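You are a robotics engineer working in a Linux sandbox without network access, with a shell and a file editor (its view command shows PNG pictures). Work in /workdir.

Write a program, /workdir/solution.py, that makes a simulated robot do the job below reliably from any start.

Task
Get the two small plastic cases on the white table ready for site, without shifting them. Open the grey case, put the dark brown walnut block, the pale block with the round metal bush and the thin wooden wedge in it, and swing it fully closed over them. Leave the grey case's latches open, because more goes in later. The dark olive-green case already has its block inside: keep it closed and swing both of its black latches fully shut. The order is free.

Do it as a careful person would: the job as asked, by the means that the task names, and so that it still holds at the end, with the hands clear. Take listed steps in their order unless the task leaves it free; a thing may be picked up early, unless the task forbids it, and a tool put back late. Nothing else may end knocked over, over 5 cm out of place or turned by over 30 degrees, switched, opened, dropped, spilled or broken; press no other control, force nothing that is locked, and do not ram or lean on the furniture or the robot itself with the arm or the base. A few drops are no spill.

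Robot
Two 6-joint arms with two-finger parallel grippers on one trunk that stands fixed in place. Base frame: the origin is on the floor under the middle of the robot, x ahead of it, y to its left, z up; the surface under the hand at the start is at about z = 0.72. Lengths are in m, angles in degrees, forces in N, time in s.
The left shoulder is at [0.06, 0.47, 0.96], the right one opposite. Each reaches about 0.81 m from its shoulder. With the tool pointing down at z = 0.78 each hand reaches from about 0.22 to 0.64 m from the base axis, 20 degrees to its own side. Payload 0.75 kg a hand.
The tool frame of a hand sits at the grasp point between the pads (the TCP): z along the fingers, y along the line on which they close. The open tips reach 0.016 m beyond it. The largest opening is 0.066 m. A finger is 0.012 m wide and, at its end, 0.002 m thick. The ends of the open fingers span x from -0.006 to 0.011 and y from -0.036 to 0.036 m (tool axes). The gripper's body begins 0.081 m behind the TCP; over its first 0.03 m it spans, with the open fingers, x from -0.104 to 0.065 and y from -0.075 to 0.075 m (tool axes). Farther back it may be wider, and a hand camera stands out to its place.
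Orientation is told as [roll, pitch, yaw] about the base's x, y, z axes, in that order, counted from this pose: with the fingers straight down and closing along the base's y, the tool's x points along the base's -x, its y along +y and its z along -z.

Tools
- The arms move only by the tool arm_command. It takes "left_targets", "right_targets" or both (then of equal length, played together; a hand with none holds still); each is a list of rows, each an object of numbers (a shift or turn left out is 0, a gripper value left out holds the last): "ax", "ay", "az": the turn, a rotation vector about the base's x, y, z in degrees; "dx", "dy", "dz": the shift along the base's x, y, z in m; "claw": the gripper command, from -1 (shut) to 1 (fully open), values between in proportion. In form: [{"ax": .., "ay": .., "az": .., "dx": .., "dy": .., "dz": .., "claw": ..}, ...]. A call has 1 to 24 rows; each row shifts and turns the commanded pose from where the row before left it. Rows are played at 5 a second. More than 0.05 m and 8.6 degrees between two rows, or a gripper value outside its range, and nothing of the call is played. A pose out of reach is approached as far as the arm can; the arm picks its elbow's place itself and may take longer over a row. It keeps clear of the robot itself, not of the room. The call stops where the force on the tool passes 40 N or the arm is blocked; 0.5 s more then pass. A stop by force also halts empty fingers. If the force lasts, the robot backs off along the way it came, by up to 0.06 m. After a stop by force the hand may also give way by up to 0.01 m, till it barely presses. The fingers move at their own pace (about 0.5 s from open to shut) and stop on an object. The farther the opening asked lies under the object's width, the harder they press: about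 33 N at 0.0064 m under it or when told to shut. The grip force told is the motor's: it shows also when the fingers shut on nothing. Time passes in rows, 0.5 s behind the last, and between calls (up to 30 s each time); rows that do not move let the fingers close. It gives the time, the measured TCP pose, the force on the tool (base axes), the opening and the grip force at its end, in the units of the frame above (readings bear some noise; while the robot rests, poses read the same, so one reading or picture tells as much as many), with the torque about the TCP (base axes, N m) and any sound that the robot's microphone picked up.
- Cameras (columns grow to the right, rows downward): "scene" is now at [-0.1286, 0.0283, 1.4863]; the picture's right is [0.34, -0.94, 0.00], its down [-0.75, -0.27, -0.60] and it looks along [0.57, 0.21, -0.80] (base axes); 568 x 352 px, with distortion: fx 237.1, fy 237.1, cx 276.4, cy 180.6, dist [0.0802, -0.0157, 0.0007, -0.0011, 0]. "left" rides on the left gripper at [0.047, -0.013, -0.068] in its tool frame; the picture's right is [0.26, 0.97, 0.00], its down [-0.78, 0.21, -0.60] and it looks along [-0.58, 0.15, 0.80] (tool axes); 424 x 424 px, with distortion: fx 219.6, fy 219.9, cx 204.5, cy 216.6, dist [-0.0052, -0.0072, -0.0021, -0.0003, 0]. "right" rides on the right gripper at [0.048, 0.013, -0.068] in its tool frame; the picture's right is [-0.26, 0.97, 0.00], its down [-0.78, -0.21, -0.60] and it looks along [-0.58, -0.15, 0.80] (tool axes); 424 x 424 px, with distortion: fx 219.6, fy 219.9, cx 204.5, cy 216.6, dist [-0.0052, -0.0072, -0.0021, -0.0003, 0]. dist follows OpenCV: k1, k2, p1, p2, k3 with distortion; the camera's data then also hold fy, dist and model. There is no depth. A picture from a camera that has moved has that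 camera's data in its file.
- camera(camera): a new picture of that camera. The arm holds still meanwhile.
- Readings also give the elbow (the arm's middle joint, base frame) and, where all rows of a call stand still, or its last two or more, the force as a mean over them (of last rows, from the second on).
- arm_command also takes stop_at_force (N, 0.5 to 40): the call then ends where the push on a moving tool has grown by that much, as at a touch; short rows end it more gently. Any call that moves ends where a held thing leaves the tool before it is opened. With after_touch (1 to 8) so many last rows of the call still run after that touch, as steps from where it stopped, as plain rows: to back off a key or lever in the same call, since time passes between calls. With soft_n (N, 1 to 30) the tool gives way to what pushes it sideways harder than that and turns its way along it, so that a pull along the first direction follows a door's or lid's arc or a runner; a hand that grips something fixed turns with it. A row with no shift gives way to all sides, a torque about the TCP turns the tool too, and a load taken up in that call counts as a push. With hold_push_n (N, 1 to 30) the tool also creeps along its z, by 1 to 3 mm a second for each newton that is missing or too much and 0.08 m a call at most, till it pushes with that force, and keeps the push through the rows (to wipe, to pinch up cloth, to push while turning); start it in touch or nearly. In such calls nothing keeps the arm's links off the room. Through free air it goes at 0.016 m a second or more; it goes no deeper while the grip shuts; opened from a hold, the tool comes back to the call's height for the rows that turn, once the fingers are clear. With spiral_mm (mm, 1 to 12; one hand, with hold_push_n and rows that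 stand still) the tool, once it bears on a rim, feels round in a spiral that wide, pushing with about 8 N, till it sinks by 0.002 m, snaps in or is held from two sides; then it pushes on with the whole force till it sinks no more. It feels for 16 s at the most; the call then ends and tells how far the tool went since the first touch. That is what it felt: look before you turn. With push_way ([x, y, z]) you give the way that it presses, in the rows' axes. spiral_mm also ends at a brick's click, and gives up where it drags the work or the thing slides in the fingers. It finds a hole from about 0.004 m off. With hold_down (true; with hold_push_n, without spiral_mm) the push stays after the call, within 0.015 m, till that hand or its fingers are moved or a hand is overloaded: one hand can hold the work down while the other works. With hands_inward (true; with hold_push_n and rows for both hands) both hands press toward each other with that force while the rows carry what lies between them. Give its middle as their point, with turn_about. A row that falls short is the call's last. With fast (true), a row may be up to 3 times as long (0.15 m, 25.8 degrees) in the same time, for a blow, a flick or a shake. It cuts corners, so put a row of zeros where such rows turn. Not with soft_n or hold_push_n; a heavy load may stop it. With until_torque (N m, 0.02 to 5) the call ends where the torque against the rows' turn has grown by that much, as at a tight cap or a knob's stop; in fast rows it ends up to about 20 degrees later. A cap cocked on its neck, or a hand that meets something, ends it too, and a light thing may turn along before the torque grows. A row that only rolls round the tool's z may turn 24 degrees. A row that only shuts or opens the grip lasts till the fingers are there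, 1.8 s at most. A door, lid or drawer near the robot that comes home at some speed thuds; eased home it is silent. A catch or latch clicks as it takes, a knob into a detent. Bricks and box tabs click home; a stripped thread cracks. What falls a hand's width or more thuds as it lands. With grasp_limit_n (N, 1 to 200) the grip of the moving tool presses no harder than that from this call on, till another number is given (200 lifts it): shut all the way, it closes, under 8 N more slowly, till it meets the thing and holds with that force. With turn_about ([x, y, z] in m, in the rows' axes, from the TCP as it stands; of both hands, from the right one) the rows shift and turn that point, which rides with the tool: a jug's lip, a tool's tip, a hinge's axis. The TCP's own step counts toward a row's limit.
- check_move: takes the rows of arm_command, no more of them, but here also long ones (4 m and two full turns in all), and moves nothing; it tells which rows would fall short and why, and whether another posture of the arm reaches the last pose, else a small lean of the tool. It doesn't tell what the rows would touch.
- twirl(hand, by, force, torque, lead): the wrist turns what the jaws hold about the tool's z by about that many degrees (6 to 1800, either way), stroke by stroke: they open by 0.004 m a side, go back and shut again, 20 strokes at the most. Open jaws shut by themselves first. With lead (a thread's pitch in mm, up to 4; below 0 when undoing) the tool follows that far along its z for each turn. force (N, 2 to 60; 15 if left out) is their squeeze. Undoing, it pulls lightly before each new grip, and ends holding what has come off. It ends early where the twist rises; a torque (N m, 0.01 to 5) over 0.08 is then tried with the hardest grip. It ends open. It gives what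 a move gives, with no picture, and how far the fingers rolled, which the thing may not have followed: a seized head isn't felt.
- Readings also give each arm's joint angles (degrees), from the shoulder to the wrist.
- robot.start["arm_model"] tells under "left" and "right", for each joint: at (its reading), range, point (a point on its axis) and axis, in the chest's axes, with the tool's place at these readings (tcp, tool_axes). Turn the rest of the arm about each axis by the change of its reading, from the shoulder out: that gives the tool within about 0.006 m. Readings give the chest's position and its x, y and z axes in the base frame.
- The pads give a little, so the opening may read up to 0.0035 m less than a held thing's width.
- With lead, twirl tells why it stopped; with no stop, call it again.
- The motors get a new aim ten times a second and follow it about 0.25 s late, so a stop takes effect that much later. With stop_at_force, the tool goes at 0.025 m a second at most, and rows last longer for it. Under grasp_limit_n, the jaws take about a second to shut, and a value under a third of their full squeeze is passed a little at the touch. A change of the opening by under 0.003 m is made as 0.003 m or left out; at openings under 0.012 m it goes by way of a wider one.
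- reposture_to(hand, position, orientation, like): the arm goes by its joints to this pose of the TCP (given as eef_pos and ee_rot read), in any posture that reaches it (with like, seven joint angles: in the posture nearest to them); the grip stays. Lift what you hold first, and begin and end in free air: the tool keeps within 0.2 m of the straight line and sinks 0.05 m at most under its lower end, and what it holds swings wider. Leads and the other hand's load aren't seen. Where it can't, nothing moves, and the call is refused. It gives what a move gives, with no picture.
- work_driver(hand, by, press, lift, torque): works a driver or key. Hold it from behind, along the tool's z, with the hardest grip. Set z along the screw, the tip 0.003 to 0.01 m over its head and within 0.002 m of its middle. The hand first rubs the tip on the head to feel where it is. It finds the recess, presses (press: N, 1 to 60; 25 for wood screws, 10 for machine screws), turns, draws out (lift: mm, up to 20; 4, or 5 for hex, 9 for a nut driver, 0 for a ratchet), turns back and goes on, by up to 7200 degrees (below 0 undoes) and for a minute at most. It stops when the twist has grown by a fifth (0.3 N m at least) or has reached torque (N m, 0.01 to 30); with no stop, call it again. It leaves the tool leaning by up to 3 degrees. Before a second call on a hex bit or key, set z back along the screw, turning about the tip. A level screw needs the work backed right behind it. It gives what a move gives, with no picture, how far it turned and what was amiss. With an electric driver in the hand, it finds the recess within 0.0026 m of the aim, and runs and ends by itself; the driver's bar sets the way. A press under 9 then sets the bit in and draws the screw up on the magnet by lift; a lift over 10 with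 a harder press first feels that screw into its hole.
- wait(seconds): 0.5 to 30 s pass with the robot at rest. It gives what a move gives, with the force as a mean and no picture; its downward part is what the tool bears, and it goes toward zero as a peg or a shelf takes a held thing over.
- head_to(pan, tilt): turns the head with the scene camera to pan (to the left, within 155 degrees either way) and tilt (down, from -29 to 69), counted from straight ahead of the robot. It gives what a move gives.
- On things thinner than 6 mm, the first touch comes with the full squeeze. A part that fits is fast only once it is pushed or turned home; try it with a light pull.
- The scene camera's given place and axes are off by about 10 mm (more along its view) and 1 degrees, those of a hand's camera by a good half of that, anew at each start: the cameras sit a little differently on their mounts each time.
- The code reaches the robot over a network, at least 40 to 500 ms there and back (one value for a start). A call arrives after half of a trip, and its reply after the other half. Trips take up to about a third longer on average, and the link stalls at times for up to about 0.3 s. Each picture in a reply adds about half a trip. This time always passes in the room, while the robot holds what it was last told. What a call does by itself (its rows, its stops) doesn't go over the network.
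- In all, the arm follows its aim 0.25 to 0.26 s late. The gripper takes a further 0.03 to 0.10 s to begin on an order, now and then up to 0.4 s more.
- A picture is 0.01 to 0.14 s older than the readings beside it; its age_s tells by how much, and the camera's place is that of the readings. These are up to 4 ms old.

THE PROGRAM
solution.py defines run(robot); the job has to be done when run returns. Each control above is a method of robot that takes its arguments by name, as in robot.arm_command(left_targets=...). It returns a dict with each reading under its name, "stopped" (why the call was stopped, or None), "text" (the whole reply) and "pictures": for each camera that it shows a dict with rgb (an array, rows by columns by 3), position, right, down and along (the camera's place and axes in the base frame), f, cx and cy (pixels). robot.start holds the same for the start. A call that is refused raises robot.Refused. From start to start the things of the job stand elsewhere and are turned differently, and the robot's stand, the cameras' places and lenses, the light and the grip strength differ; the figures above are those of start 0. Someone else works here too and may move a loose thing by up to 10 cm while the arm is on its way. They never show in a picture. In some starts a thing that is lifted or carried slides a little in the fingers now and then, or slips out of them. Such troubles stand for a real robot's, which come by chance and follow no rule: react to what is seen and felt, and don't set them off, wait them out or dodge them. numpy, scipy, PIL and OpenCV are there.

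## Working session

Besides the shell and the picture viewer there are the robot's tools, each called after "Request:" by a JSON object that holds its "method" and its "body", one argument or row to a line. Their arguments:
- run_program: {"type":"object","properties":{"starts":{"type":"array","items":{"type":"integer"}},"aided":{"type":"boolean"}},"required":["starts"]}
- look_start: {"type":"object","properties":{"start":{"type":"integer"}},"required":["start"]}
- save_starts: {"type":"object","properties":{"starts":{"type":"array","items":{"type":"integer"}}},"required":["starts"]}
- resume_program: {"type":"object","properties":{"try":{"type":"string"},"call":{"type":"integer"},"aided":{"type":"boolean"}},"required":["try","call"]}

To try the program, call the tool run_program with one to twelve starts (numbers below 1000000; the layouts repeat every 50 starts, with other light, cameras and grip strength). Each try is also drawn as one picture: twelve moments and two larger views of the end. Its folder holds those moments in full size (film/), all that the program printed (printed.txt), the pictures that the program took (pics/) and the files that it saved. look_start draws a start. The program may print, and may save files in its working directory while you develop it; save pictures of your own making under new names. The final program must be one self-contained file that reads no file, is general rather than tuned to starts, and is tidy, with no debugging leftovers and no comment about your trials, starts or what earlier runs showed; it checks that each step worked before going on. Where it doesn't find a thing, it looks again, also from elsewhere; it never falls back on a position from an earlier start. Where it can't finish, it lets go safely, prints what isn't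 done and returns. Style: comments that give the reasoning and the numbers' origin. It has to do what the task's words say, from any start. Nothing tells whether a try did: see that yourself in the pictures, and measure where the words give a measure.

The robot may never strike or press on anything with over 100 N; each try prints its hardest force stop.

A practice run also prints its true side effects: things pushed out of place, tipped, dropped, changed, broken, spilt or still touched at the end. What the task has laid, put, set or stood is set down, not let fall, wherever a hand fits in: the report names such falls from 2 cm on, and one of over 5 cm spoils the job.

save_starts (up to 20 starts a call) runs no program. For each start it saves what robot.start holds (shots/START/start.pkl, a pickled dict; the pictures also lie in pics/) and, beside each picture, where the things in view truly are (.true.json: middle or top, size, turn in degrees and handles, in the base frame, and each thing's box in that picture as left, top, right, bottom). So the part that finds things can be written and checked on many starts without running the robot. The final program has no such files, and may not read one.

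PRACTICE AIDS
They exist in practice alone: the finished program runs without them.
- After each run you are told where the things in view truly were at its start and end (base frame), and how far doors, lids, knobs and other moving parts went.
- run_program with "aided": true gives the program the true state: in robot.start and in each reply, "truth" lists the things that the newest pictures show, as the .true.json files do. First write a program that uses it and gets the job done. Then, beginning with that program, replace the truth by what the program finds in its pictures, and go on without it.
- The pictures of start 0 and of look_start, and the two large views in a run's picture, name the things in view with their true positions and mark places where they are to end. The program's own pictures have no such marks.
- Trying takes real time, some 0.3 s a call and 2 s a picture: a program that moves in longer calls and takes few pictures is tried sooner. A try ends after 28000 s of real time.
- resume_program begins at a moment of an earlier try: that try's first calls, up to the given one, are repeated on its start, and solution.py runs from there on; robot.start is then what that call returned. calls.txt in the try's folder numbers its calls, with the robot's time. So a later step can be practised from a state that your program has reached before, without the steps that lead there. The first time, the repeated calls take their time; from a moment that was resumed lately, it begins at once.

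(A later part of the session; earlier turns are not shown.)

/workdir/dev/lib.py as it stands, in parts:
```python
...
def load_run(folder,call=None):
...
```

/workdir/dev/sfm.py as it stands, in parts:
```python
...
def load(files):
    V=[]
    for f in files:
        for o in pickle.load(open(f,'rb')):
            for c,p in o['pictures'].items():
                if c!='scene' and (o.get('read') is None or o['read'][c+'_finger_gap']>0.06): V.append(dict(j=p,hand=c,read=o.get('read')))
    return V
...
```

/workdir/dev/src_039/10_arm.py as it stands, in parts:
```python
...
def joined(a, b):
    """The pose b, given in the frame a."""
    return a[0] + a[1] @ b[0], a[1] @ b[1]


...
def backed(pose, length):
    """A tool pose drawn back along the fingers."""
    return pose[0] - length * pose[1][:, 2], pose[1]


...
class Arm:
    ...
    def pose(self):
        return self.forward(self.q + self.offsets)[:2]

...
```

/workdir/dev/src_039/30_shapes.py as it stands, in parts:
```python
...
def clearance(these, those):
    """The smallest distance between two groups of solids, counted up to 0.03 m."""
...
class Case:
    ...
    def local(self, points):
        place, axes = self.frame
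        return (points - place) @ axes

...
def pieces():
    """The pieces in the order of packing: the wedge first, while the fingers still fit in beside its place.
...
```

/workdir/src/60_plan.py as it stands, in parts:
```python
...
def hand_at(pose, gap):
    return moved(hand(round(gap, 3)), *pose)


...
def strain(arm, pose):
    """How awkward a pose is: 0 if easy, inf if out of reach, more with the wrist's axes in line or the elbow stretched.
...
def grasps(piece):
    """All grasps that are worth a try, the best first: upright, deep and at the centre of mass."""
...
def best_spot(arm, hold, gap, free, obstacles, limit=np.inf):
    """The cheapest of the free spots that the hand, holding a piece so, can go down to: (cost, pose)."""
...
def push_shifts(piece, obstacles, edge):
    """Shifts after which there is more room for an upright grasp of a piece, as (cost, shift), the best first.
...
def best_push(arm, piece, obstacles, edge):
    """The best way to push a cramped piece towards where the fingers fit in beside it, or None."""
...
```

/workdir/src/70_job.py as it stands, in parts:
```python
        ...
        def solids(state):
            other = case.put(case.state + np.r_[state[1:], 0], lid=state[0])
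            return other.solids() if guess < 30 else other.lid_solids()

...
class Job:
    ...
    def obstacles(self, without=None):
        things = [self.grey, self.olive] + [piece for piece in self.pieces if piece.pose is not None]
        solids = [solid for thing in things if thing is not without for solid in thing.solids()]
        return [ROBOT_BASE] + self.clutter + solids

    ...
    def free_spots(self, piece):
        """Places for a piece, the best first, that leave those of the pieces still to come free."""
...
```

Request:
{"method": "run_program", "body": {
  "starts": [101,102,103,104,105,106],
  "aided": true
}}

```text
start 101: the program ran to its end; ended at 735 s after 348 calls; force stops 0; side effects: jig case lid was changed; bushed block was dropped, not set down; bushed block was let fall 6 cm into its place; picture: runs/045_start101/film.png
truly, at the start (base frame, m): rough walnut block middle [0.327, 0.39, 0.74], turned 96.0 degrees; bushed block middle [0.3, 0.198, 0.741], turned 4.0 degrees; left latch middle [0.374, -0.02, 0.804], turned to 70.0 degrees (shut 0.0, open 70.0); right latch middle [0.374, -0.16, 0.804], turned to 70.0 degrees (shut 0.0, open 70.0); oak wedge middle [0.3, 0.09, 0.729], turned 90.0 degrees; hinge jig case lid middle [0.548, -0.09, 0.854], turned to -0.0 degrees (shut 0.0, open 105.0); brass bush middle [0.3, 0.198, 0.765], slid to 0.0 (shut 0.0, open 0.016); right latch middle [0.364, 0.133, 0.765], turned to 70.0 degrees (shut 0.0, open 70.0); hinge jig case middle [0.529, -0.09, 0.776], turned -90.0 degrees; left latch middle [0.363, 0.274, 0.765], turned to 70.0 degrees (shut 0.0, open 70.0); pull jig case lid middle [0.537, 0.205, 0.815], turned to -0.0 degrees (shut 0.0, open 105.0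); shop rag middle [0.468, 0.151, 0.721], its own corners [[0.613, 0.04, 0.721], [0.572, 0.295, 0.721], [0.332, 0.26, 0.721], [0.373, 0.005, 0.721]], 100% lying open; pull jig case middle [0.519, 0.205, 0.757], turned -90.0 degrees; nut driver middle [0.335, 0.579, 0.853], turned 90.0 degrees
truly, at the end (base frame, m): rough walnut block middle [0.593, 0.227, 0.746], turned 1.0 degrees; pull jig case inside top [0.543, 0.2, 0.726], turned -89.0 degrees; bushed block middle [0.474, 0.239, 0.747], turned -4.0 degrees; left latch middle [0.374, -0.02, 0.804], turned to 70.0 degrees (shut 0.0, open 70.0); right latch middle [0.375, -0.16, 0.804], turned to 70.0 degrees (shut 0.0, open 70.0); oak wedge middle [0.539, 0.167, 0.736], turned 2.0 degrees; nut driver middle [0.335, 0.579, 0.853], turned 90.0 degrees; left latch middle [0.367, 0.268, 0.766], turned to 69.9 degrees (shut 0.0, open 70.0); brass bush middle [0.474, 0.239, 0.772], slid to 0.0 (shut 0.0, open 0.016); right latch middle [0.369, 0.127, 0.766], turned to 70.0 degrees (shut 0.0, open 70.0); hinge jig case lid middle [0.548, -0.09, 0.854], turned to -0.0 degrees (shut 0.0, open 105.0); pull jig case middle [0.523, 0.2, 0.758], turned -89.0 degrees; shop rag middle [0.468, 0.151, 0.721], its own corners [[0.614, 0.04, 0.721], [0.572, 0.295, 0.721], [0.332, 0.259, 0.721], [0.373, 0.005, 0.721]], 100% lying open; tool tote middle [0.398, 0.712, 0.888], turned 90.0 degrees; pull jig case lid middle [0.692, 0.202, 0.94], turned to 83.7 degrees (shut 0.0, open 105.0); hinge jig case middle [0.529, -0.09, 0.776], turned -90.0 degrees
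truly, parts that move: left latch turns from 0 (shut) to 70 (open) degrees: 70 at the start, 70 to 70 on the way, 70 at the end; right latch turns from 0 (shut) to 70 (open) degrees: 70 at the start, 70 to 70 on the way, 70 at the end; hinge jig case lid turns from 0 (shut) to 105 (open) degrees: -0 at the start, -0 to -0 on the way, -0 at the end; brass bush slides from 0 (shut) to 16 (open) mm: 0 at the start, 0 to 0 on the way, 0 at the end; right latch turns from 0 (shut) to 70 (open) degrees: 70 at the start, 70 to 70 on the way, 70 at the end; left latch turns from 0 (shut) to 70 (open) degrees: 70 at the start, 70 to 70 on the way, 70 at the end; pull jig case lid turns from 0 (shut) to 105 (open) degrees: -0 at the start, -0 to 83.9 on the way, 83.7 at the end; right latch turns from 0 (shut) to 70 (open) degrees: 70 at the start, 70 to 70 on the way, 70 at the end
A step failed: the left arm was stopped: the held thing left the tool.
A step failed: the left arm was stopped: the held thing left the tool.
A step failed: the left arm was stopped: stopped in row 9 (left hand): the held thing left the tool; the commanded pose is now the measured one.
A step failed: the bushed block could not be set down in the case.
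A step failed: the left arm was stopped: the held thing left the tool.
['the grey case is not closed', 'a latch of the olive case is not shut', 'a latch of the olive case is not shut']
cpu 103

start 102: the program ran to its end; ended at 842 s after 372 calls; force stops 0; side effects: jig case lid was changed; picture: runs/045_start102/film.png
truly, at the start (base frame, m): rough walnut block middle [0.478, 0.398, 0.74], turned 163.0 degrees; bushed block middle [0.364, 0.227, 0.741], turned -95.0 degrees; left latch middle [0.424, -0.02, 0.804], turned to 70.0 degrees (shut 0.0, open 70.0); right latch middle [0.424, -0.161, 0.804], turned to 70.0 degrees (shut 0.0, open 70.0); oak wedge middle [0.356, 0.062, 0.729], turned -103.0 degrees; brass bush middle [0.363, 0.227, 0.766], slid to 0.0 (shut 0.0, open 0.016); right latch middle [0.415, 0.133, 0.765], turned to 70.0 degrees (shut 0.0, open 70.0); left latch middle [0.414, 0.274, 0.765], turned to 69.7 degrees (shut 0.0, open 70.0); hinge jig case lid middle [0.598, -0.09, 0.854], turned to -0.0 degrees (shut 0.0, open 105.0); pull jig case lid middle [0.588, 0.205, 0.815], turned to -0.0 degrees (shut 0.0, open 105.0); shop rag middle [0.518, 0.151, 0.721], its own corners [[0.664, 0.04, 0.721], [0.622, 0.295, 0.721], [0.382, 0.26, 0.721], [0.423, 0.004, 0.721]], 100% lying open; pull jig case middle [0.569, 0.205, 0.757], turned -90.0 degrees; hinge jig case middle [0.579, -0.09, 0.776], turned -90.0 degrees
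truly, at the end (base frame, m): rough walnut block middle [0.636, 0.225, 0.746], turned 0.0 degrees; pull jig case inside top [0.59, 0.205, 0.726], turned -90.0 degrees; bushed block middle [0.52, 0.227, 0.757], turned -180.0 degrees; left latch middle [0.424, -0.02, 0.804], turned to 70.0 degrees (shut 0.0, open 70.0); right latch middle [0.424, -0.161, 0.804], turned to 70.0 degrees (shut 0.0, open 70.0); oak wedge middle [0.533, 0.141, 0.728], turned -4.0 degrees; nut driver middle [0.385, 0.579, 0.853], turned 90.0 degrees; left latch middle [0.415, 0.276, 0.766], turned to 70.0 degrees (shut 0.0, open 70.0); right latch middle [0.415, 0.135, 0.766], turned to 70.0 degrees (shut 0.0, open 70.0); brass bush middle [0.52, 0.252, 0.757], slid to 0.0 (shut 0.0, open 0.016); hinge jig case lid middle [0.598, -0.09, 0.854], turned to -0.0 degrees (shut 0.0, open 105.0); pull jig case middle [0.57, 0.205, 0.758], turned -90.0 degrees; shop rag middle [0.518, 0.151, 0.721], its own corners [[0.664, 0.04, 0.721], [0.622, 0.295, 0.721], [0.382, 0.26, 0.721], [0.423, 0.004, 0.721]], 100% lying open; tool tote middle [0.449, 0.711, 0.888], turned 90.0 degrees
truly, parts that move: left latch turns from 0 (shut) to 70 (open) degrees: 70 at the start, 70 to 70 on the way, 70 at the end; right latch turns from 0 (shut) to 70 (open) degrees: 70 at the start, 70 to 70 on the way, 70 at the end; brass bush slides from 0 (shut) to 16 (open) mm: 0 at the start, 0 to 0 on the way, 0 at the end; right latch turns from 0 (shut) to 70 (open) degrees: 70 at the start, 70 to 70 on the way, 70 at the end; left latch turns from 0 (shut) to 70 (open) degrees: 69.7 at the start, 69.7 to 69.7 on the way, 69.7 at the end; hinge jig case lid turns from 0 (shut) to 105 (open) degrees: -0 at the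 start, -0 to -0 on the way, -0 at the end; pull jig case lid turns from 0 (shut) to 105 (open) degrees: -0 at the start, -0 to 82.9 on the way, 82.6 at the end; right latch turns from 0 (shut) to 70 (open) degrees: 70 at the start, 70 to 70 on the way, 70 at the end
A step failed: the left arm was stopped: the held thing left the tool.
A step failed: the wedge is nowhere to be seen.
A step failed: the wedge is nowhere to be seen.
A step failed: the left arm was stopped: the held thing left the tool.
A step failed: the left arm was stopped: the held thing left the tool.
A step failed: the wedge fell into the case, and there is no room to lift it and set it down.
['the grey case is not closed', 'a latch of the olive case is not shut', 'a latch of the olive case is not shut']
cpu 193

start 103: the program ran to its end; ended at 614 s after 274 calls; force stops 0; side effects: jig case lid was changed; picture: runs/045_start103/film.png
truly, at the start (base frame, m): rough walnut block middle [0.364, 0.378, 0.74], turned -171.0 degrees; bushed block middle [0.309, 0.255, 0.741], turned -98.0 degrees; left latch middle [0.374, -0.02, 0.804], turned to 70.0 degrees (shut 0.0, open 70.0); right latch middle [0.374, -0.161, 0.804], turned to 70.0 degrees (shut 0.0, open 70.0); oak wedge middle [0.3, 0.09, 0.729], turned 90.0 degrees; hinge jig case lid middle [0.548, -0.09, 0.854], turned to -0.0 degrees (shut 0.0, open 105.0); hinge jig case middle [0.529, -0.09, 0.776], turned -90.0 degrees; brass bush middle [0.308, 0.255, 0.765], slid to 0.0 (shut 0.0, open 0.016); right latch middle [0.364, 0.133, 0.765], turned to 70.0 degrees (shut 0.0, open 70.0); left latch middle [0.363, 0.274, 0.765], turned to 69.8 degrees (shut 0.0, open 70.0); pull jig case lid middle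 [0.537, 0.205, 0.815], turned to -0.0 degrees (shut 0.0, open 105.0); shop rag middle [0.468, 0.151, 0.721], its own corners [[0.614, 0.04, 0.721], [0.572, 0.295, 0.721], [0.332, 0.26, 0.721], [0.373, 0.004, 0.721]], 100% lying open; pull jig case middle [0.519, 0.205, 0.757], turned -90.0 degrees; nut driver middle [0.335, 0.579, 0.853], turned 90.0 degrees
truly, at the end (base frame, m): rough walnut block middle [0.591, 0.227, 0.746], turned 1.0 degrees; pull jig case inside top [0.54, 0.205, 0.726], turned -89.0 degrees; bushed block middle [0.469, 0.221, 0.767], turned 19.0 degrees; left latch middle [0.374, -0.02, 0.804], turned to 70.0 degrees (shut 0.0, open 70.0); right latch middle [0.374, -0.161, 0.804], turned to 70.0 degrees (shut 0.0, open 70.0); oak wedge middle [0.533, 0.171, 0.735], turned 1.0 degrees; nut driver middle [0.335, 0.579, 0.853], turned 90.0 degrees; left latch middle [0.364, 0.273, 0.766], turned to 70.0 degrees (shut 0.0, open 70.0); brass bush middle [0.493, 0.223, 0.767], slid to 0.0 (shut 0.0, open 0.016); right latch middle [0.365, 0.133, 0.766], turned to 70.0 degrees (shut 0.0, open 70.0); hinge jig case lid middle [0.548, -0.09, 0.854], turned to -0.0 degrees (shut 0.0, open 105.0); pull jig case middle [0.519, 0.205, 0.758], turned -89.0 degrees; shop rag middle [0.468, 0.151, 0.721], its own corners [[0.613, 0.04, 0.721], [0.572, 0.295, 0.721], [0.332, 0.26, 0.721], [0.373, 0.004, 0.721]], 100% lying open; pull jig case lid middle [0.688, 0.207, 0.94], turned to 83.7 degrees (shut 0.0, open 105.0); tool tote middle [0.399, 0.711, 0.888], turned 90.0 degrees; hinge jig case middle [0.529, -0.09, 0.776], turned -90.0 degrees
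truly, parts that move: left latch turns from 0 (shut) to 70 (open) degrees: 70 at the start, 70 to 70 on the way, 70 at the end; right latch turns from 0 (shut) to 70 (open) degrees: 70 at the start, 70 to 70 on the way, 70 at the end; hinge jig case lid turns from 0 (shut) to 105 (open) degrees: -0 at the start, -0 to -0 on the way, -0 at the end; brass bush slides from 0 (shut) to 16 (open) mm: 0 at the start, 0 to 0 on the way, 0 at the end; right latch turns from 0 (shut) to 70 (open) degrees: 70 at the start, 70 to 70 on the way, 70 at the end; left latch turns from 0 (shut) to 70 (open) degrees: 69.8 at the start, 69.8 to 70 on the way, 70 at the end; pull jig case lid turns from 0 (shut) to 105 (open) degrees: -0 at the start, -0 to 83.7 on the way, 83.7 at the end; right latch turns from 0 (shut) to 70 (open) degrees: 70 at the start, 70 to 70 on the way, 70 at the end
A step failed: the left arm was stopped: the held thing left the tool.
A step failed: the left arm was stopped: the held thing left the tool.
A step failed: the left arm was stopped: the held thing left the tool.
['the grey case is not closed', 'a latch of the olive case is not shut', 'a latch of the olive case is not shut']
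cpu 78

start 104: the program ran to its end; ended at 575 s after 277 calls; force stops 0; side effects: jig case lid was changed; picture: runs/045_start104/film.png
truly, at the start (base frame, m): rough walnut block middle [0.416, 0.391, 0.74], turned 164.0 degrees; bushed block middle [0.302, 0.231, 0.741], turned 9.0 degrees; left latch middle [0.374, -0.02, 0.804], turned to 70.0 degrees (shut 0.0, open 70.0); right latch middle [0.374, -0.161, 0.804], turned to 70.0 degrees (shut 0.0, open 70.0); oak wedge middle [0.3, 0.09, 0.729], turned 90.0 degrees; hinge jig case lid middle [0.548, -0.09, 0.854], turned to -0.0 degrees (shut 0.0, open 105.0); right latch middle [0.364, 0.133, 0.765], turned to 70.0 degrees (shut 0.0, open 70.0); brass bush middle [0.301, 0.231, 0.766], slid to 0.0 (shut 0.0, open 0.016); left latch middle [0.363, 0.274, 0.765], turned to 70.0 degrees (shut 0.0, open 70.0); hinge jig case middle [0.529, -0.09, 0.776], turned -90.0 degrees; pull jig case lid middle [0.537, 0.205, 0.815], turned to -0.0 degrees (shut 0.0, open 105.0); shop rag middle [0.468, 0.151, 0.721], its own corners [[0.614, 0.04, 0.721], [0.572, 0.295, 0.721], [0.332, 0.26, 0.721], [0.373, 0.004, 0.721]], 100% lying open; pull jig case middle [0.519, 0.205, 0.757], turned -90.0 degrees
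truly, at the end (base frame, m): rough walnut block middle [0.585, 0.231, 0.746], turned 2.0 degrees; pull jig case inside top [0.54, 0.205, 0.726], turned -89.0 degrees; bushed block middle [0.461, 0.225, 0.765], turned 1.0 degrees; left latch middle [0.374, -0.02, 0.804], turned to 70.0 degrees (shut 0.0, open 70.0); right latch middle [0.374, -0.161, 0.804], turned to 70.0 degrees (shut 0.0, open 70.0); oak wedge middle [0.536, 0.17, 0.735], turned -2.0 degrees; nut driver middle [0.335, 0.579, 0.853], turned 90.0 degrees; left latch middle [0.363, 0.272, 0.766], turned to 70.0 degrees (shut 0.0, open 70.0); right latch middle [0.366, 0.131, 0.766], turned to 70.0 degrees (shut 0.0, open 70.0); hinge jig case lid middle [0.548, -0.09, 0.854], turned to -0.0 degrees (shut 0.0, open 105.0); pull jig case middle [0.519, 0.204, 0.757], turned -89.0 degrees; shop rag middle [0.468, 0.151, 0.721], its own corners [[0.614, 0.04, 0.721], [0.572, 0.295, 0.721], [0.332, 0.26, 0.721], [0.373, 0.004, 0.721]], 100% lying open; pull jig case lid middle [0.691, 0.208, 0.94], turned to 84.7 degrees (shut 0.0, open 105.0); tool tote middle [0.399, 0.711, 0.888], turned 90.0 degrees; hinge jig case middle [0.529, -0.09, 0.776], turned -90.0 degrees; plywood strip middle [0.583, 0.593, 0.765], turned 95.0 degrees
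truly, parts that move: left latch turns from 0 (shut) to 70 (open) degrees: 70 at the start, 70 to 70 on the way, 70 at the end; right latch turns from 0 (shut) to 70 (open) degrees: 70 at the start, 70 to 70 on the way, 70 at the end; hinge jig case lid turns from 0 (shut) to 105 (open) degrees: -0 at the start, -0 to -0 on the way, -0 at the end; right latch turns from 0 (shut) to 70 (open) degrees: 70 at the start, 70 to 70 on the way, 70 at the end; brass bush slides from 0 (shut) to 16 (open) mm: 0 at the start, 0 to 0 on the way, 0 at the end; left latch turns from 0 (shut) to 70 (open) degrees: 70 at the start, 70 to 70 on the way, 70 at the end; pull jig case lid turns from 0 (shut) to 105 (open) degrees: -0 at the start, -0 to 84.9 on the way, 84.7 at the end; right latch turns from 0 (shut) to 70 (open) degrees: 70 at the start, 70 to 70 on the way, 70 at the end
A step failed: the left arm was stopped: the held thing left the tool.
A step failed: the left arm was stopped: the held thing left the tool.
A step failed: the left arm was stopped: the held thing left the tool.
['the grey case is not closed', 'a latch of the olive case is not shut', 'a latch of the olive case is not shut']
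cpu 74

start 105: the program ran to its end; ended at 769 s after 306 calls; force stops 0; side effects: jig case lid was changed; rough block was dropped, not set down; wedge was dropped, not set down; rough walnut block was let fall 5 cm into its place; oak wedge was let fall 7 cm into its place; picture: runs/045_start105/film.png
truly, at the start (base frame, m): rough walnut block middle [0.417, 0.458, 0.74], turned -163.0 degrees; bushed block middle [0.305, 0.3, 0.741], turned 90.0 degrees; left latch middle [0.374, 0.03, 0.804], turned to 70.0 degrees (shut 0.0, open 70.0); right latch middle [0.374, -0.111, 0.804], turned to 70.0 degrees (shut 0.0, open 70.0); oak wedge middle [0.3, 0.14, 0.729], turned 90.0 degrees; hinge jig case lid middle [0.548, -0.04, 0.854], turned to -0.0 degrees (shut 0.0, open 105.0); pull jig case lid middle [0.537, 0.255, 0.815], turned to -0.0 degrees (shut 0.0, open 105.0); right latch middle [0.365, 0.183, 0.765], turned to 70.0 degrees (shut 0.0, open 70.0); left latch middle [0.364, 0.324, 0.765], turned to 70.0 degrees (shut 0.0, open 70.0); brass bush middle [0.304, 0.3, 0.765], slid to 0.0 (shut 0.0, open 0.016); hinge jig case middle [0.529, -0.04, 0.776], turned -90.0 degrees; pull jig case middle [0.519, 0.255, 0.757], turned -90.0 degrees; shop rag middle [0.468, 0.201, 0.721], its own corners [[0.614, 0.09, 0.721], [0.572, 0.345, 0.721], [0.332, 0.31, 0.721], [0.373, 0.054, 0.721]], 100% lying open; nut driver middle [0.335, 0.629, 0.853], turned 90.0 degrees; battery pack middle [0.712, 0.31, 0.758], turned 90.0 degrees
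truly, at the end (base frame, m): rough walnut block middle [0.537, 0.321, 0.776], turned 173.0 degrees; pull jig case inside top [0.539, 0.255, 0.726], turned -90.0 degrees; bushed block middle [0.46, 0.269, 0.747], turned 174.0 degrees; left latch middle [0.374, 0.03, 0.804], turned to 70.0 degrees (shut 0.0, open 70.0); right latch middle [0.374, -0.111, 0.804], turned to 70.0 degrees (shut 0.0, open 70.0); oak wedge middle [0.393, 0.131, 0.753], turned 132.0 degrees; left latch middle [0.364, 0.325, 0.765], turned to 70.0 degrees (shut 0.0, open 70.0); nut driver middle [0.335, 0.629, 0.853], turned 90.0 degrees; brass bush middle [0.46, 0.269, 0.771], slid to 0.0 (shut 0.0, open 0.016); right latch middle [0.364, 0.185, 0.766], turned to 70.0 degrees (shut 0.0, open 70.0); pull jig case middle [0.519, 0.255, 0.757], turned -90.0 degrees; shop rag middle [0.468, 0.201, 0.721], its own corners [[0.614, 0.09, 0.721], [0.572, 0.345, 0.721], [0.332, 0.31, 0.721], [0.373, 0.054, 0.721]], 100% lying open; pull jig case lid middle [0.681, 0.255, 0.941], turned to 81.3 degrees (shut 0.0, open 105.0); hinge jig case lid middle [0.548, -0.04, 0.854], turned to -0.0 degrees (shut 0.0, open 105.0)
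truly, parts that move: left latch turns from 0 (shut) to 70 (open) degrees: 70 at the start, 70 to 70 on the way, 70 at the end; right latch turns from 0 (shut) to 70 (open) degrees: 70 at the start, 70 to 70 on the way, 70 at the end; hinge jig case lid turns from 0 (shut) to 105 (open) degrees: -0 at the start, -0 to -0 on the way, -0 at the end; pull jig case lid turns from 0 (shut) to 105 (open) degrees: -0 at the start, -0 to 81.8 on the way, 81.3 at the end; right latch turns from 0 (shut) to 70 (open) degrees: 70 at the start, 70 to 70 on the way, 70 at the end; left latch turns from 0 (shut) to 70 (open) degrees: 70 at the start, 70 to 70 on the way, 70 at the end; brass bush slides from 0 (shut) to 16 (open) mm: 0 at the start, 0 to 0 on the way, 0 at the end; right latch turns from 0 (shut) to 70 (open) degrees: 70 at the start, 70 to 70 on the way, 70 at the end
A step failed: the left arm was stopped: the held thing left the tool.
A step failed: the left arm was stopped: the held thing left the tool.
A step failed: the left arm was stopped: the held thing left the tool.
A step failed: the wedge doesn't show where it was.
A step failed: there is no room to grasp the wedge.
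A step failed: there is no room to grasp the wedge.
A step failed: there is no room to grasp the wedge.
['the wedge is not in the grey case', 'the walnut block is not in the grey case', 'the grey case is not closed', 'a latch of the olive case is not shut', 'a latch of the olive case is not shut']
cpu 134

start 106: the program ran to its end; ended at 750 s after 327 calls; force stops 0; side effects: bushed block on the floor; jig case lid was changed; wedge was dropped, not set down; oak wedge was let fall 6 cm into its place; picture: runs/045_start106/film.png
truly, at the start (base frame, m): rough walnut block middle [0.391, 0.404, 0.74], turned -11.0 degrees; bushed block middle [0.302, 0.244, 0.741], turned 71.0 degrees; left latch middle [0.374, -0.02, 0.804], turned to 70.0 degrees (shut 0.0, open 70.0); right latch middle [0.374, -0.16, 0.804], turned to 70.0 degrees (shut 0.0, open 70.0); oak wedge middle [0.299, 0.136, 0.729], turned -114.0 degrees; left latch middle [0.363, 0.274, 0.765], turned to 70.0 degrees (shut 0.0, open 70.0); pull jig case lid middle [0.537, 0.205, 0.815], turned to -0.0 degrees (shut 0.0, open 105.0); brass bush middle [0.301, 0.245, 0.765], slid to 0.0 (shut 0.0, open 0.016); right latch middle [0.364, 0.133, 0.765], turned to 70.0 degrees (shut 0.0, open 70.0); hinge jig case lid middle [0.548, -0.09, 0.854], turned to -0.0 degrees (shut 0.0, open 105.0); pull jig case middle [0.519, 0.205, 0.757], turned -90.0 degrees; shop rag middle [0.468, 0.151, 0.721], its own corners [[0.613, 0.04, 0.721], [0.572, 0.295, 0.721], [0.332, 0.26, 0.721], [0.373, 0.005, 0.721]], 100% lying open; hinge jig case middle [0.529, -0.09, 0.776], turned -90.0 degrees; nut driver middle [0.335, 0.579, 0.853], turned 90.0 degrees
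truly, at the end (base frame, m): rough walnut block middle [0.592, 0.227, 0.746], turned -179.0 degrees; pull jig case inside top [0.54, 0.205, 0.727], turned -89.0 degrees; bushed block middle [0.174, 0.35, 0.02], turned 50.0 degrees; left latch middle [0.374, -0.02, 0.804], turned to 70.0 degrees (shut 0.0, open 70.0); right latch middle [0.374, -0.16, 0.804], turned to 70.0 degrees (shut 0.0, open 70.0); oak wedge middle [0.539, 0.172, 0.736], turned 2.0 degrees; nut driver middle [0.335, 0.579, 0.853], turned 90.0 degrees; left latch middle [0.364, 0.273, 0.767], turned to 70.0 degrees (shut 0.0, open 70.0); right latch middle [0.366, 0.133, 0.767], turned to 70.0 degrees (shut 0.0, open 70.0); hinge jig case lid middle [0.548, -0.09, 0.854], turned to -0.0 degrees (shut 0.0, open 105.0); pull jig case middle [0.519, 0.205, 0.758], turned -89.0 degrees; shop rag middle [0.468, 0.151, 0.721], its own corners [[0.613, 0.04, 0.721], [0.572, 0.295, 0.721], [0.332, 0.26, 0.721], [0.373, 0.005, 0.721]], 100% lying open; pull jig case lid middle [0.689, 0.208, 0.94], turned to 83.3 degrees (shut 0.0, open 105.0); tool tote middle [0.398, 0.712, 0.888], turned 90.0 degrees; hinge jig case middle [0.529, -0.09, 0.776], turned -90.0 degrees
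truly, parts that move: left latch turns from 0 (shut) to 70 (open) degrees: 70 at the start, 70 to 70 on the way, 70 at the end; right latch turns from 0 (shut) to 70 (open) degrees: 70 at the start, 70 to 70 on the way, 70 at the end; left latch turns from 0 (shut) to 70 (open) degrees: 70 at the start, 70 to 70 on the way, 70 at the end; pull jig case lid turns from 0 (shut) to 105 (open) degrees: -0 at the start, -0 to 83.4 on the way, 83.3 at the end; brass bush slides from 0 (shut) to 16 (open) mm: 0 at the start, 0 to 0 on the way, 0 at the end; right latch turns from 0 (shut) to 70 (open) degrees: 70 at the start, 70 to 70 on the way, 70 at the end; hinge jig case lid turns from 0 (shut) to 105 (open) degrees: -0 at the start, -0 to -0 on the way, -0 at the end; right latch turns from 0 (shut) to 70 (open) degrees: 70 at the start, 70 to 70 on the way, 70 at the end
A step failed: the left arm was stopped: the held thing left the tool.
A step failed: the bushed block is nowhere to be seen.
A step failed: the bushed block is nowhere to be seen.
A step failed: the left arm was stopped: the held thing left the tool.
A step failed: the left arm was stopped: the held thing left the tool.
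A step failed: the bushed block is nowhere to be seen.
A step failed: the bushed block is nowhere to be seen.
['the bushed block is not in the grey case', 'the grey case is not closed', 'a latch of the olive case is not shut', 'a latch of the olive case is not shut']
cpu 133
```

```bash
cd /workdir && python3 dev/digest.py 045 | cut -c1-260
```

```text
== 045_start101
   cal 0.94 0.62 0.63 w0.70 e6 b0.45 e6 w0.51 e6 rf 2/0.53 lid 82.5/0.51 
   c56 wedge c0 r16 s0 n0.46 e6 n0.45 e6 h0.45 e6 
   !! c72 HEARD thud 
   DROP wedge 1.08 [0.314 0.073 0.861] TRUE oak wedge [312 91 729] 87.0 0 
   !! c74 TROUBLE the left arm was stopped: the held thing left the tool lid 82.5/0.69 0.50 w0.70 e6 b0.44 e6 w0.51 e6 
   c102 wedge c0 r8 s0 n0.47 e6 n0.44 e6 h0.43 e7 h0.54 e6 s0.60 e6 
   c129 bushed c0 r13 s0 n0.36 e6 n0.37 e6 h0.27 e9 SLID[-0.5, -1.4, 20.0, -1.5] 
   DROP bushed block 1.22 [0.334 0.195 0.862] TRUE bushelock [306 195 741] -8.0 1 | brassbush 0.0 
   !! c144 TROUBLE the left arm was stopped: the held thing left the tool lid 82.5/0.73 0.51 w0.70 e5 b0.45 e6 
   c170 bushed c0 r10 s0 n0.37 e7 n0.37 e7 h0.39 e6 
   !! c187 STOPPED stopped in row 9 (left hand): the held thing left the tool; the commanded pose is now the measured one 
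   !! c187 EXTRA {'stopped in row 9 (left hand)': 'the held thing left the tool; the commanded pose is now the measured one'} [] 
   !! c187 TROUBLE the left arm was stopped: stopped in row 9 (left hand): the held thing left the tool; the commanded pose is now the measured one lid 82.2/0.71 0.50 w0.69 e6 b0.49 e5 
   c213 bushed c4 r14 s8 n0.46 e6 n0.44 e7 h0.40 e7 h0.40 e6 feel[1.4, 1.6, 8.1] feel[1.9, -0.6, 5.8] feel[1.9, -1.8, 6.8] 
   !! c248 TROUBLE the bushed block could not be set down in the case lid 85.0/0.66 0.51 w0.70 e6 b0.50 e6 
   c277 walnut c1 r9 s0 n0.68 e7 n0.67 e7 
   DROP walnut block 0.83 [0.332 0.39 0.834] TRUE roughlock [319 392 740] 96.0 0 
   !! c295 TROUBLE the left arm was stopped: the held thing left the tool lid 84.4/0.72 0.50 w0.70 e6 
   c322 walnut c0 r10 s0 n0.73 e7 n0.73 e7 h0.64 e7 h0.60 e7 s0.53 e6
== 045_start102
   cal 0.92 0.62 0.63 w0.73 e6 b0.45 e4 w0.59 e3 rf 4/0.56 lid 82.6/0.57 
   c56 wedge c0 r12 s0 n0.52 e4 n0.56 e3 h0.60 e3 
   DROP wedge 1.57 [0.475 0.122 0.833] TRUE oak wedge [478 117 804] -32.0 1 
   !! c76 TROUBLE the left arm was stopped: the held thing left the tool lid 84.0/0.72 0.50 w0.71 e6 b0.45 e4 w0.30 e429 
   !! c103 TROUBLE the wedge is nowhere to be seen lid 81.7/0.76 0.51 w0.71 e7 b0.44 e4 w0.32 e427 
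   !! c130 TROUBLE the wedge is nowhere to be seen lid 83.4/0.73 0.49 w0.72 e7 b0.45 e4 w0.32 e482 
   c157 bushed c1 r5 s16 n0.40 e4 n0.38 e3 h0.34 e2 
   DROP bushed block 1.12 [0.364 0.222 0.848] TRUE bushelock [327 276 750] -98.0 90 | brassbush 0.0 
   !! c178 TROUBLE the left arm was stopped: the held thing left the tool lid 84.6/0.71 0.51 w0.72 e6 b0.43 e4 w0.66 e4 
   c205 wedge c2 r4 s45 n0.54 e4 n0.46 e4 
   !! c226 push [539.9 144.  732.5] yaw -6.5 tilt 0.0 0.59 wanted [512. 147. 804.] TRUE oak wedge [534 147 728] -6.0 169 
   c226 wedge c10 r7 s12 n0.54 e8 n0.51 e9 
   !! c246 push [537.3 136.9 732. ] yaw -3.9 tilt 0.0 0.56 wanted [532. 135. 736.] TRUE oak wedge [532 141 728] -4.0 169 
   c246 bushed c1 r17 s0 n0.44 e6 n0.47 e5 
   !! c262 HEARD thud 
   DROP bushed block 0.81 [0.331 0.295 0.849] TRUE bushelock [326 277 750] -98.0 90 | brassbush 0.0 
   !! c264 TROUBLE the left arm was stopped: the held thing left the tool lid 85.1/0.74 0.52 w0.72 e7 b0.42 e4 w0.64 e10 
   c290 bushed c1 r23 s0 n0.39 e3 n0.42 e3 h0.62 e3 h0.66 e4 s0.49 e5 
   c316 walnut c2 r10 s0 n0.76 e6 n0.77 e6 h0.67 e6 h0.63 e4 s0.63 e5 
   !! c343 TROUBLE the wedge fell into the case, and there is no room to lift it and set it down lid 85.5/0.72 0.49
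== 045_start103
   cal 0.94 0.65 0.65 w0.68 e3 b0.43 e2 w0.53 e2 rf 2/0.53 lid 82.3/0.55 
   c59 wedge c0 r18 s0 n0.47 e2 n0.47 e2 
   DROP wedge 0.98 [0.301 0.072 0.831] TRUE oak wedge [302 87 729] 90.0 0 
   !! c79 TROUBLE the left arm was stopped: the held thing left the tool lid 82.1/0.68 0.50 w0.65 e3 b0.41 e2 w0.54 e2 
   c107 wedge c0 r14 s0 n0.46 e1 n0.51 e1 h0.52 e1 h0.59 e3 s0.64 e4 
   c131 bushed c4 r15 s16 n0.37 e2 n0.38 e3 h0.30 e2 
   DROP bushed block 1.77 [0.423 0.229 0.879] TRUE bushelock [490 228 767] 17.0 90 | brassbush -0.0 
   !! c148 TROUBLE the left arm was stopped: the held thing left the tool lid 82.8/0.71 0.50 w0.67 e3 b0.43 e3 
   c172 bushed c0 r23 s0 n0.45 e3 n0.51 e3 h0.50 e2 h0.54 e3 feel[-1.0, 4.3, -1.9] s0.44 e3 
   c201 walnut c0 r13 s0 n0.69 e2 n0.69 e3 h0.67 e1 
   !! c218 HEARD thud 
   DROP walnut block 1.03 [0.361 0.377 0.859] TRUE roughlock [363 379 740] -171.0 0 
   !! c220 TROUBLE the left arm was stopped: the held thing left the tool lid 83.1/0.69 0.50 w0.68 e3 
   c246 walnut c1 r13 s0 n0.68 e3 n0.68 e3 h0.60 e2 h0.56 e3 feel[-4.6, 1.1, -2.5] s0.56 e3
== 045_start104
   cal 0.95 0.65 0.65 w0.71 e7 b0.43 e6 w0.52 e4 rf 2/0.55 lid 83.0/0.54 
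   c58 wedge c0 r17 s0 n0.46 e5 n0.43 e5 h0.48 e5 SLID[-0.2, -0.4, 4.9, 1.4] 
   !! c74 HEARD thud 
   DROP wedge 1.02 [0.296 0.073 0.862] TRUE oak wedge [297 93 729] 87.0 0 
   !! c76 TROUBLE the left arm was stopped: the held thing left the tool lid 82.6/0.69 0.50 w0.69 e7 b0.43 e6 w0.53 e5 
   c104 wedge c0 r10 s0 n0.46 e3 n0.50 e3 h0.53 e3 h0.59 e7 SLID[0.9, -0.3, 0.6, -4.3] s0.62 e7 
   c132 bushed c0 r17 s8 n0.36 e6 n0.35 e6 h0.33 e6 
   DROP bushed block 1.75 [0.419 0.228 0.841] TRUE bushelock [564 220 766] 175.0 144 | brassbush 0.0 
   !! c150 TROUBLE the left arm was stopped: the held thing left the tool lid 85.4/0.70 0.51 w0.70 e7 b0.48 e7 
   c174 bushed c2 r12 s8 n0.50 e7 n0.48 e7 h0.50 e7 h0.52 e5 SLID[-1.1, -0.3, 0.6, 4.2] s0.65 e6 
   c201 walnut c1 r11 s0 n0.66 e7 n0.65 e7 h0.59 e7 
   DROP walnut block 1.34 [0.469 0.338 0.86 ] TRUE roughlock [446 355 780] 105.0 45 
   !! c221 TROUBLE the left arm was stopped: the held thing left the tool lid 84.9/0.68 0.49 w0.62 e7 
   c247 walnut c0 r10 s8 n0.61 e6 n0.54 e6 h0.53 e7 h0.58 e7 s0.55 e8
== 045_start105
   cal 0.91 0.66 0.62 w0.67 e11 b0.44 e9 w0.55 e8 rf 3/0.56 lid 82.0/0.53 
   c57 wedge c0 r13 s0 n0.46 e7 n0.51 e7 h0.53 e7 
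   DROP wedge 1.43 [0.4 0.157 0.835] TRUE oak wedge [392 129 754] 135.0 34 
   !! c74 TROUBLE the left arm was stopped: the held thing left the tool lid 84.1/0.73 0.50 w0.68 e11 b0.42 e9 w0.56 e9 
   c101 bushed c3 r10 s8 n0.44 e9 n0.38 e9 
   !! c115 HEARD thud 
   DROP bushed block 0.97 [0.306 0.273 0.848] TRUE bushelock [280 304 740] 90.0 0 | brassbush 0.0 
   !! c117 TROUBLE the left arm was stopped: the held thing left the tool lid 82.4/0.74 0.50 w0.67 e11 b0.45 e9 w0.57 e8 
   c143 bushed c1 r8 s0 n0.35 e9 n0.35 e9 h0.38 e9 h0.38 e10 s0.46 e10 
   c171 walnut c0 r25 s0 n0.72 e11 n0.71 e11 h0.59 e11 
   DROP walnut block 1.64 [0.536 0.329 0.836] TRUE roughlock [537 321 776] 173.0 58 
   !! c190 TROUBLE the left arm was stopped: the held thing left the tool lid 83.4/0.73 0.50 w0.50 e10 w0.58 e9 
   c217 wedge c15 r2 s45 n0.36 e10 n0.33 e12 
   !! c222 TROUBLE the wedge doesn't show where it was lid 81.5/0.73 0.51 w0.50 e10 w0.58 e9 
   !! c249 TROUBLE there is no room to grasp the wedge lid 82.0/0.75 0.50 w0.51 e10 w0.56 e9 
   !! c276 TROUBLE there is no room to grasp the wedge lid 82.5/0.73 0.51 w0.50 e10 w0.57 e9 
   !! c303 TROUBLE there is no room to grasp the wedge
== 045_start106
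   cal 0.92 0.64 0.60 w0.72 e2 b0.44 e3 w0.55 e3 rf 5/0.55 lid 82.6/0.55 
   c58 bushed c0 r9 s16 n0.39 e3 n0.37 e4 h0.30 e2 
   !! c81 HEARD thud, thud 
   DROP bushed block 1.65 [0.403 0.232 0.855] TRUE bushelock [174 350 20] 50.0 0 
   !! c82 TROUBLE the left arm was stopped: the held thing left the tool lid 84.6/0.70 0.50 w0.69 e3 b0.27 e? w0.59 e2 
   !! c109 TROUBLE the bushed block is nowhere to be seen lid 84.4/0.73 0.52 w0.70 e2 b0.27 e? w0.59 e2 
   !! c136 TROUBLE the bushed block is nowhere to be seen lid 83.7/0.71 0.51 w0.70 e2 b0.26 e? w0.60 e2 
   c163 wedge c0 r12 s0 n0.54 e1 n0.54 e1 h0.47 e1 
   DROP wedge 1.94 [0.512 0.171 0.833] TRUE oak wedge [527 171 736] -6.0 1 
   !! c183 TROUBLE the left arm was stopped: the held thing left the tool lid 84.0/0.70 0.51 w0.69 e3 b0.27 e? w0.58 e3 
   c210 wedge c0 r11 s0 n0.57 e3 n0.53 e3 h0.54 e3 h0.57 e3 s0.61 e3 
   c239 walnut c0 r15 s0 
   DROP wedge 1.22 [0.496 0.225 0.86 ] TRUE oak wedge [539 173 736] 2.0 1 
   !! c243 TROUBLE the left arm was stopped: the held thing left the tool lid 84.3/0.73 0.51 w0.70 e2 b0.21 e? 
   c269 walnut c1 r24 s0 n0.66 e3 n0.66 e3 h0.65 e4 h0.56 e3 s0.53 e3 
   !! c296 TROUBLE the bushed block is nowhere to be seen lid 84.8/0.70 0.51 b0.23 e? 
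   !! c324 TROUBLE the bushed block is nowhere to be seen
```

```bash
cd /workdir && grep -A22 "c213\] pack" runs/045_start101/notes.txt | cut -c1-200 | grep -v near; cd dev; cat > t62.py <<'EOF'
from lib import *
import lib
for s in (102,105): 
    st=pickle.load(open(f'/workdir/runs/045_start{s}/log.pkl','rb'))
def why(job,p):
    obs=job.obstacles(p); free=job.free_spots(p); arm=job.left
    print(p.name,job.grey.local(p.pose[0]).round(3),'free',len(free),'clear',round(clearance(p.solids(),obs)*1000,1), 'axes',p.pose[1].round(2).tolist())
    o=[]
    for g in grasps(p):
        tool=joined(p.pose,g.hold); room=clearance(hand_at(tool,g.gap),obs)
        room2=min(room,*(clearance(hand_at(backed(tool,l),g.gap),obs) for l in (0.02,0.045,0.07)))
        o.append((round(room2*1000,1),round(room*1000,1),round(g.cost,1),round(strain(arm,tool),1),round(best_spot(arm,g.hold,g.release,free,obs)[0],1) if room>0 else None))
    print('  ',sorted(o,key=lambda x:-x[0])[:8])
    print('  ',[(round(a,1),(b*1000).round().tolist()) for a,b in push_shifts(p,obs,job.edge)][:8])
    g=best_push(arm,p,obs,job.edge); print('   push',g and (g.cost,g.room,g.shift))
if __name__=='__main__':
  for run,call,ps in (('045_start102',205,[0]),('045_start102',226,[0]),('045_start102',246,[0]),('045_start105',101,[0]),('045_start105',217,[0,2])):
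    job,V=load_run(run,call)
    print('==',run,call)
    for k in ps: why(job,job.pieces[k])
EOF
python3 t62.py | sed 's/np.float64//g'
```

```text
[430 c213] pack bushed block cost 4 room 14 hold [ 4.  0. 42.] shift [8. 0. 4.]
[458 c224]    feel [ 0.8 -1.   1.7] [ 4.5 -3.5  5.2]
[459 c225]    feel [-0.3 -0.2  0.4] [ 5.1 -2.5  5.7]
[461 c226] gap 0.0274
[465 c229] in hand [-1.8  0.3  1.3 -0.1] 0.4 0.4 gap 0.0274 [479.  236.1 844. ] yaw 164.9 tilt 0.3 TRUE bushelock [474 240 842] -15.0 0 | brassbush 0.0
[476 c232] in hand [ 0.1  0.6 -0.3 -0.1] 0.4 0.4 gap 0.0274 [467.4 228.6 834.5] yaw 0.8 tilt 1.2 TRUE bushelock [463 232 833] -179.0 1 | brassbush -0.0
[480 c234]    feel [1.4 1.6 8.1] [ 1.4 -1.9  3.8]
[495 c239]    feel [-0.1  0.6  2.9] [ 2.4 -2.4  3.7]
[496 c240]    feel [ 0.  -0.4  1. ] [ 4.9 -2.5  5.7]
[498 c241]    feel [0.6 0.1 0. ] [ 5.  -1.8  5.1]
[499 c242]    feel [-0.2  0.2  0.2] [ 5.6 -1.5  3.8]
[501 c243]    feel [-0.3  0.2 -0.1] [ 5.1 -3.   4. ]
[502 c244]    feel [ 0.3 -0.8 -1.1] [ 2.2 -2.2  3.9]
[504 c245]    feel [-0.9  0.5  0.7] [ 5.  -2.4  2.8]
[505 c246]    feel [-0.7  0.   0.3] [ 4.3 -2.5  4.6]
[507 c247]    feel [ 1.9 -0.6  5.8] [ 3.6 -3.3 10.9]
[508 c248]    feel [ 1.9 -1.8  6.8] [-5.6  2.4 16.2]
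[508 c248] TROUBLE the bushed block could not be set down in the case
[512 c250] mark pull c [520 204 758] -89.0 1 | pull  l 83.0 | hinge l -0.0 | hingec [529 -90 776] -90.0 0
== 045_start102 205
wedge [-0.255 -0.087  0.009] free 364 clear 0.6 axes [[0.83, 0.56, -0.02], [-0.56, 0.83, -0.03], [-0.0, 0.03, 1.0]]
   [((5.0), (5.0), (0.8), 0.0, (3.2)), ((5.0), (5.0), (0.8), inf, (2.5)), ((4.7), (4.7), (0.9), inf, (7.3)), ((4.5), (4.5), (0.9), (0.5), (7.8)), ((4.1), (4.1), (0.9), 0.0, (0.9)), ((4.1), (4.1), (0.9), 0.0, (0.5)), ((4.0), (4.0), (0.5), 0.0, (1.0)), ((4.0), (4.0), (0.5), 0.0, (0.7))]
   [(1.1, [37.0, 26.0, 0.0]), (1.1, [34.0, 29.0, 0.0]), (1.1, [32.0, 32.0, 0.0]), ((1.5), [29.0, 34.0, 0.0]), (1.5, [41.0, 19.0, 0.0]), (1.5, [39.0, 22.0, 0.0]), (1.5, [26.0, 37.0, 0.0]), ((1.5), [23.0, 39.0, 0.0])]
   push ((1.7302236290983855), (0.0035434696518650277), array([0.03181981, 0.03181981, 0.        ]))
== 045_start102 226
wedge [-0.196 -0.058 -0.062] free 364 clear 15.4 axes [[0.99, 0.11, 0.0], [-0.11, 0.99, -0.0], [-0.0, 0.0, 1.0]]
   [((-8.0), (-8.0), (0.8), 0.0, None), ((-8.0), (-8.0), (0.9), 0.0, None), ((-8.1), (-8.1), (0.5), 0.0, None), ((-8.6), (-8.1), (1.1), 0.0, None), ((-8.8), (-8.8), (0.5), 0.0, None), ((-8.8), (-8.8), (0.5), 0.0, None), ((-8.8), (-8.8), (0.9), 0.0, None), ((-8.9), (-8.9), (0.4), 0.0, None)]
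   [(0.8, [15.0, 26.0, 0.0]), (0.8, [13.0, 27.0, 0.0]), (0.8, [10.0, 28.0, 0.0]), (0.8, [8.0, 29.0, 0.0]), (0.8, [5.0, 30.0, 0.0]), (0.8, [3.0, 30.0, 0.0]), (0.8, [0.0, 30.0, 0.0]), (0.8, [-3.0, 30.0, 0.0])]
   push ((10.475318744682642), (0.006858525273528815), array([-0.00688292, -0.00982982,  0.        ]))
== 045_start102 246
wedge [-0.199 -0.065 -0.063] free 364 clear 11.1 axes [[1.0, 0.07, -0.0], [-0.07, 1.0, -0.0], [0.0, 0.0, 1.0]]
   [((-6.8), (-6.8), (0.5), inf, None), ((-6.8), (-6.8), (0.5), inf, None), ((-6.8), (-6.8), (0.8), (2.4), None), ((-6.8), (-6.8), (0.9), inf, None), ((-6.9), (-6.9), (0.2), inf, None), ((-6.9), (-6.8), (0.5), inf, None), ((-7.0), (-7.0), (0.4), inf, None), ((-7.0), (-7.0), (0.4), inf, None)]
   [(1.1, [26.0, 37.0, 0.0]), (1.1, [23.0, 39.0, 0.0]), (1.1, [19.0, 41.0, 0.0]), (1.1, [15.0, 42.0, 0.0]), (1.1, [12.0, 43.0, 0.0]), (1.1, [8.0, 44.0, 0.0]), (1.1, [4.0, 45.0, 0.0]), (1.1, [0.0, 45.0, 0.0])]
   push None
== 045_start105 101
wedge [-0.29  -0.124 -0.041] free 364 clear 0.7 axes [[-0.59, -0.72, 0.37], [0.58, -0.69, -0.42], [0.56, -0.03, 0.83]]
   [((-7.8), (-7.8), (1.8), inf, None), ((-7.9), (-7.9), (2.6), inf, None), ((-7.9), (-7.9), (2.6), 0.0, None), ((-8.2), (-8.2), (1.4), inf, None), ((-8.5), (-8.5), (1.1), inf, None), ((-9.0), (-9.0), (1.9), 0.0, None), ((-9.2), (-9.2), (2.1), inf, None), ((-9.2), (-9.2), (2.1), 0.0, None)]
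   [((15.6), [-34.0, -29.0, 0.0]), ((17.5), [-32.0, -32.0, 0.0]), ((18.9), [-29.0, -34.0, 0.0]), ((22.0), [-11.0, -16.0, 0.0]), ((22.3), [-10.0, -17.0, 0.0]), ((23.1), [-8.0, -18.0, 0.0])]
   push None
== 045_start105 217
wedge [-0.289 -0.124 -0.041] free 300 clear -1.4 axes [[-0.58, -0.77, 0.27], [0.61, -0.63, -0.48], [0.54, -0.12, 0.84]]
   [((-7.8), (-7.8), (1.1), inf, None), ((-7.8), (-7.8), (1.4), inf, None), ((-7.8), (-7.8), (1.8), 0.0, None), ((-7.8), (-7.8), (1.8), inf, None), ((-7.8), (-7.8), (2.6), inf, None), ((-7.8), (-7.8), (2.6), 0.0, None), ((-8.2), (-8.2), (1.0), inf, None), ((-8.3), (-8.3), (2.1), inf, None)]
   [((14.4), [-41.0, -19.0, 0.0]), ((14.8), [-34.0, -29.0, 0.0]), ((14.9), [-37.0, -26.0, 0.0]), ((15.5), [-32.0, -32.0, 0.0]), ((16.1), [-29.0, -34.0, 0.0]), ((16.4), [-39.0, -23.0, 0.0]), ((17.6), [-26.0, -37.0, 0.0]), ((21.3), [-23.0, -39.0, 0.0])]
   push ((14.934572430678243), (0.001545236637992109), array([-0.04078385, -0.01901782,  0.        ]))
walnut block [-0.145  0.066 -0.02 ] free 130 clear -5.4 axes [[0.97, 0.25, 0.01], [-0.12, 0.5, -0.86], [-0.21, 0.83, 0.51]]
   [((-6.0), (-6.0), (1.5), 0.0, None), ((-6.1), (-6.1), (5.8), 0.0, None), ((-6.2), (-6.2), (0.9), 0.0, None), ((-6.2), (-6.2), (3.4), 0.0, None), ((-6.2), (-6.2), (5.0), 0.0, None), ((-6.3), (-6.3), (1.3), 0.0, None), ((-6.3), (-6.3), (1.5), 0.0, None), ((-6.3), (-6.3), (1.5), 0.0, None)]
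   []
   push None
```

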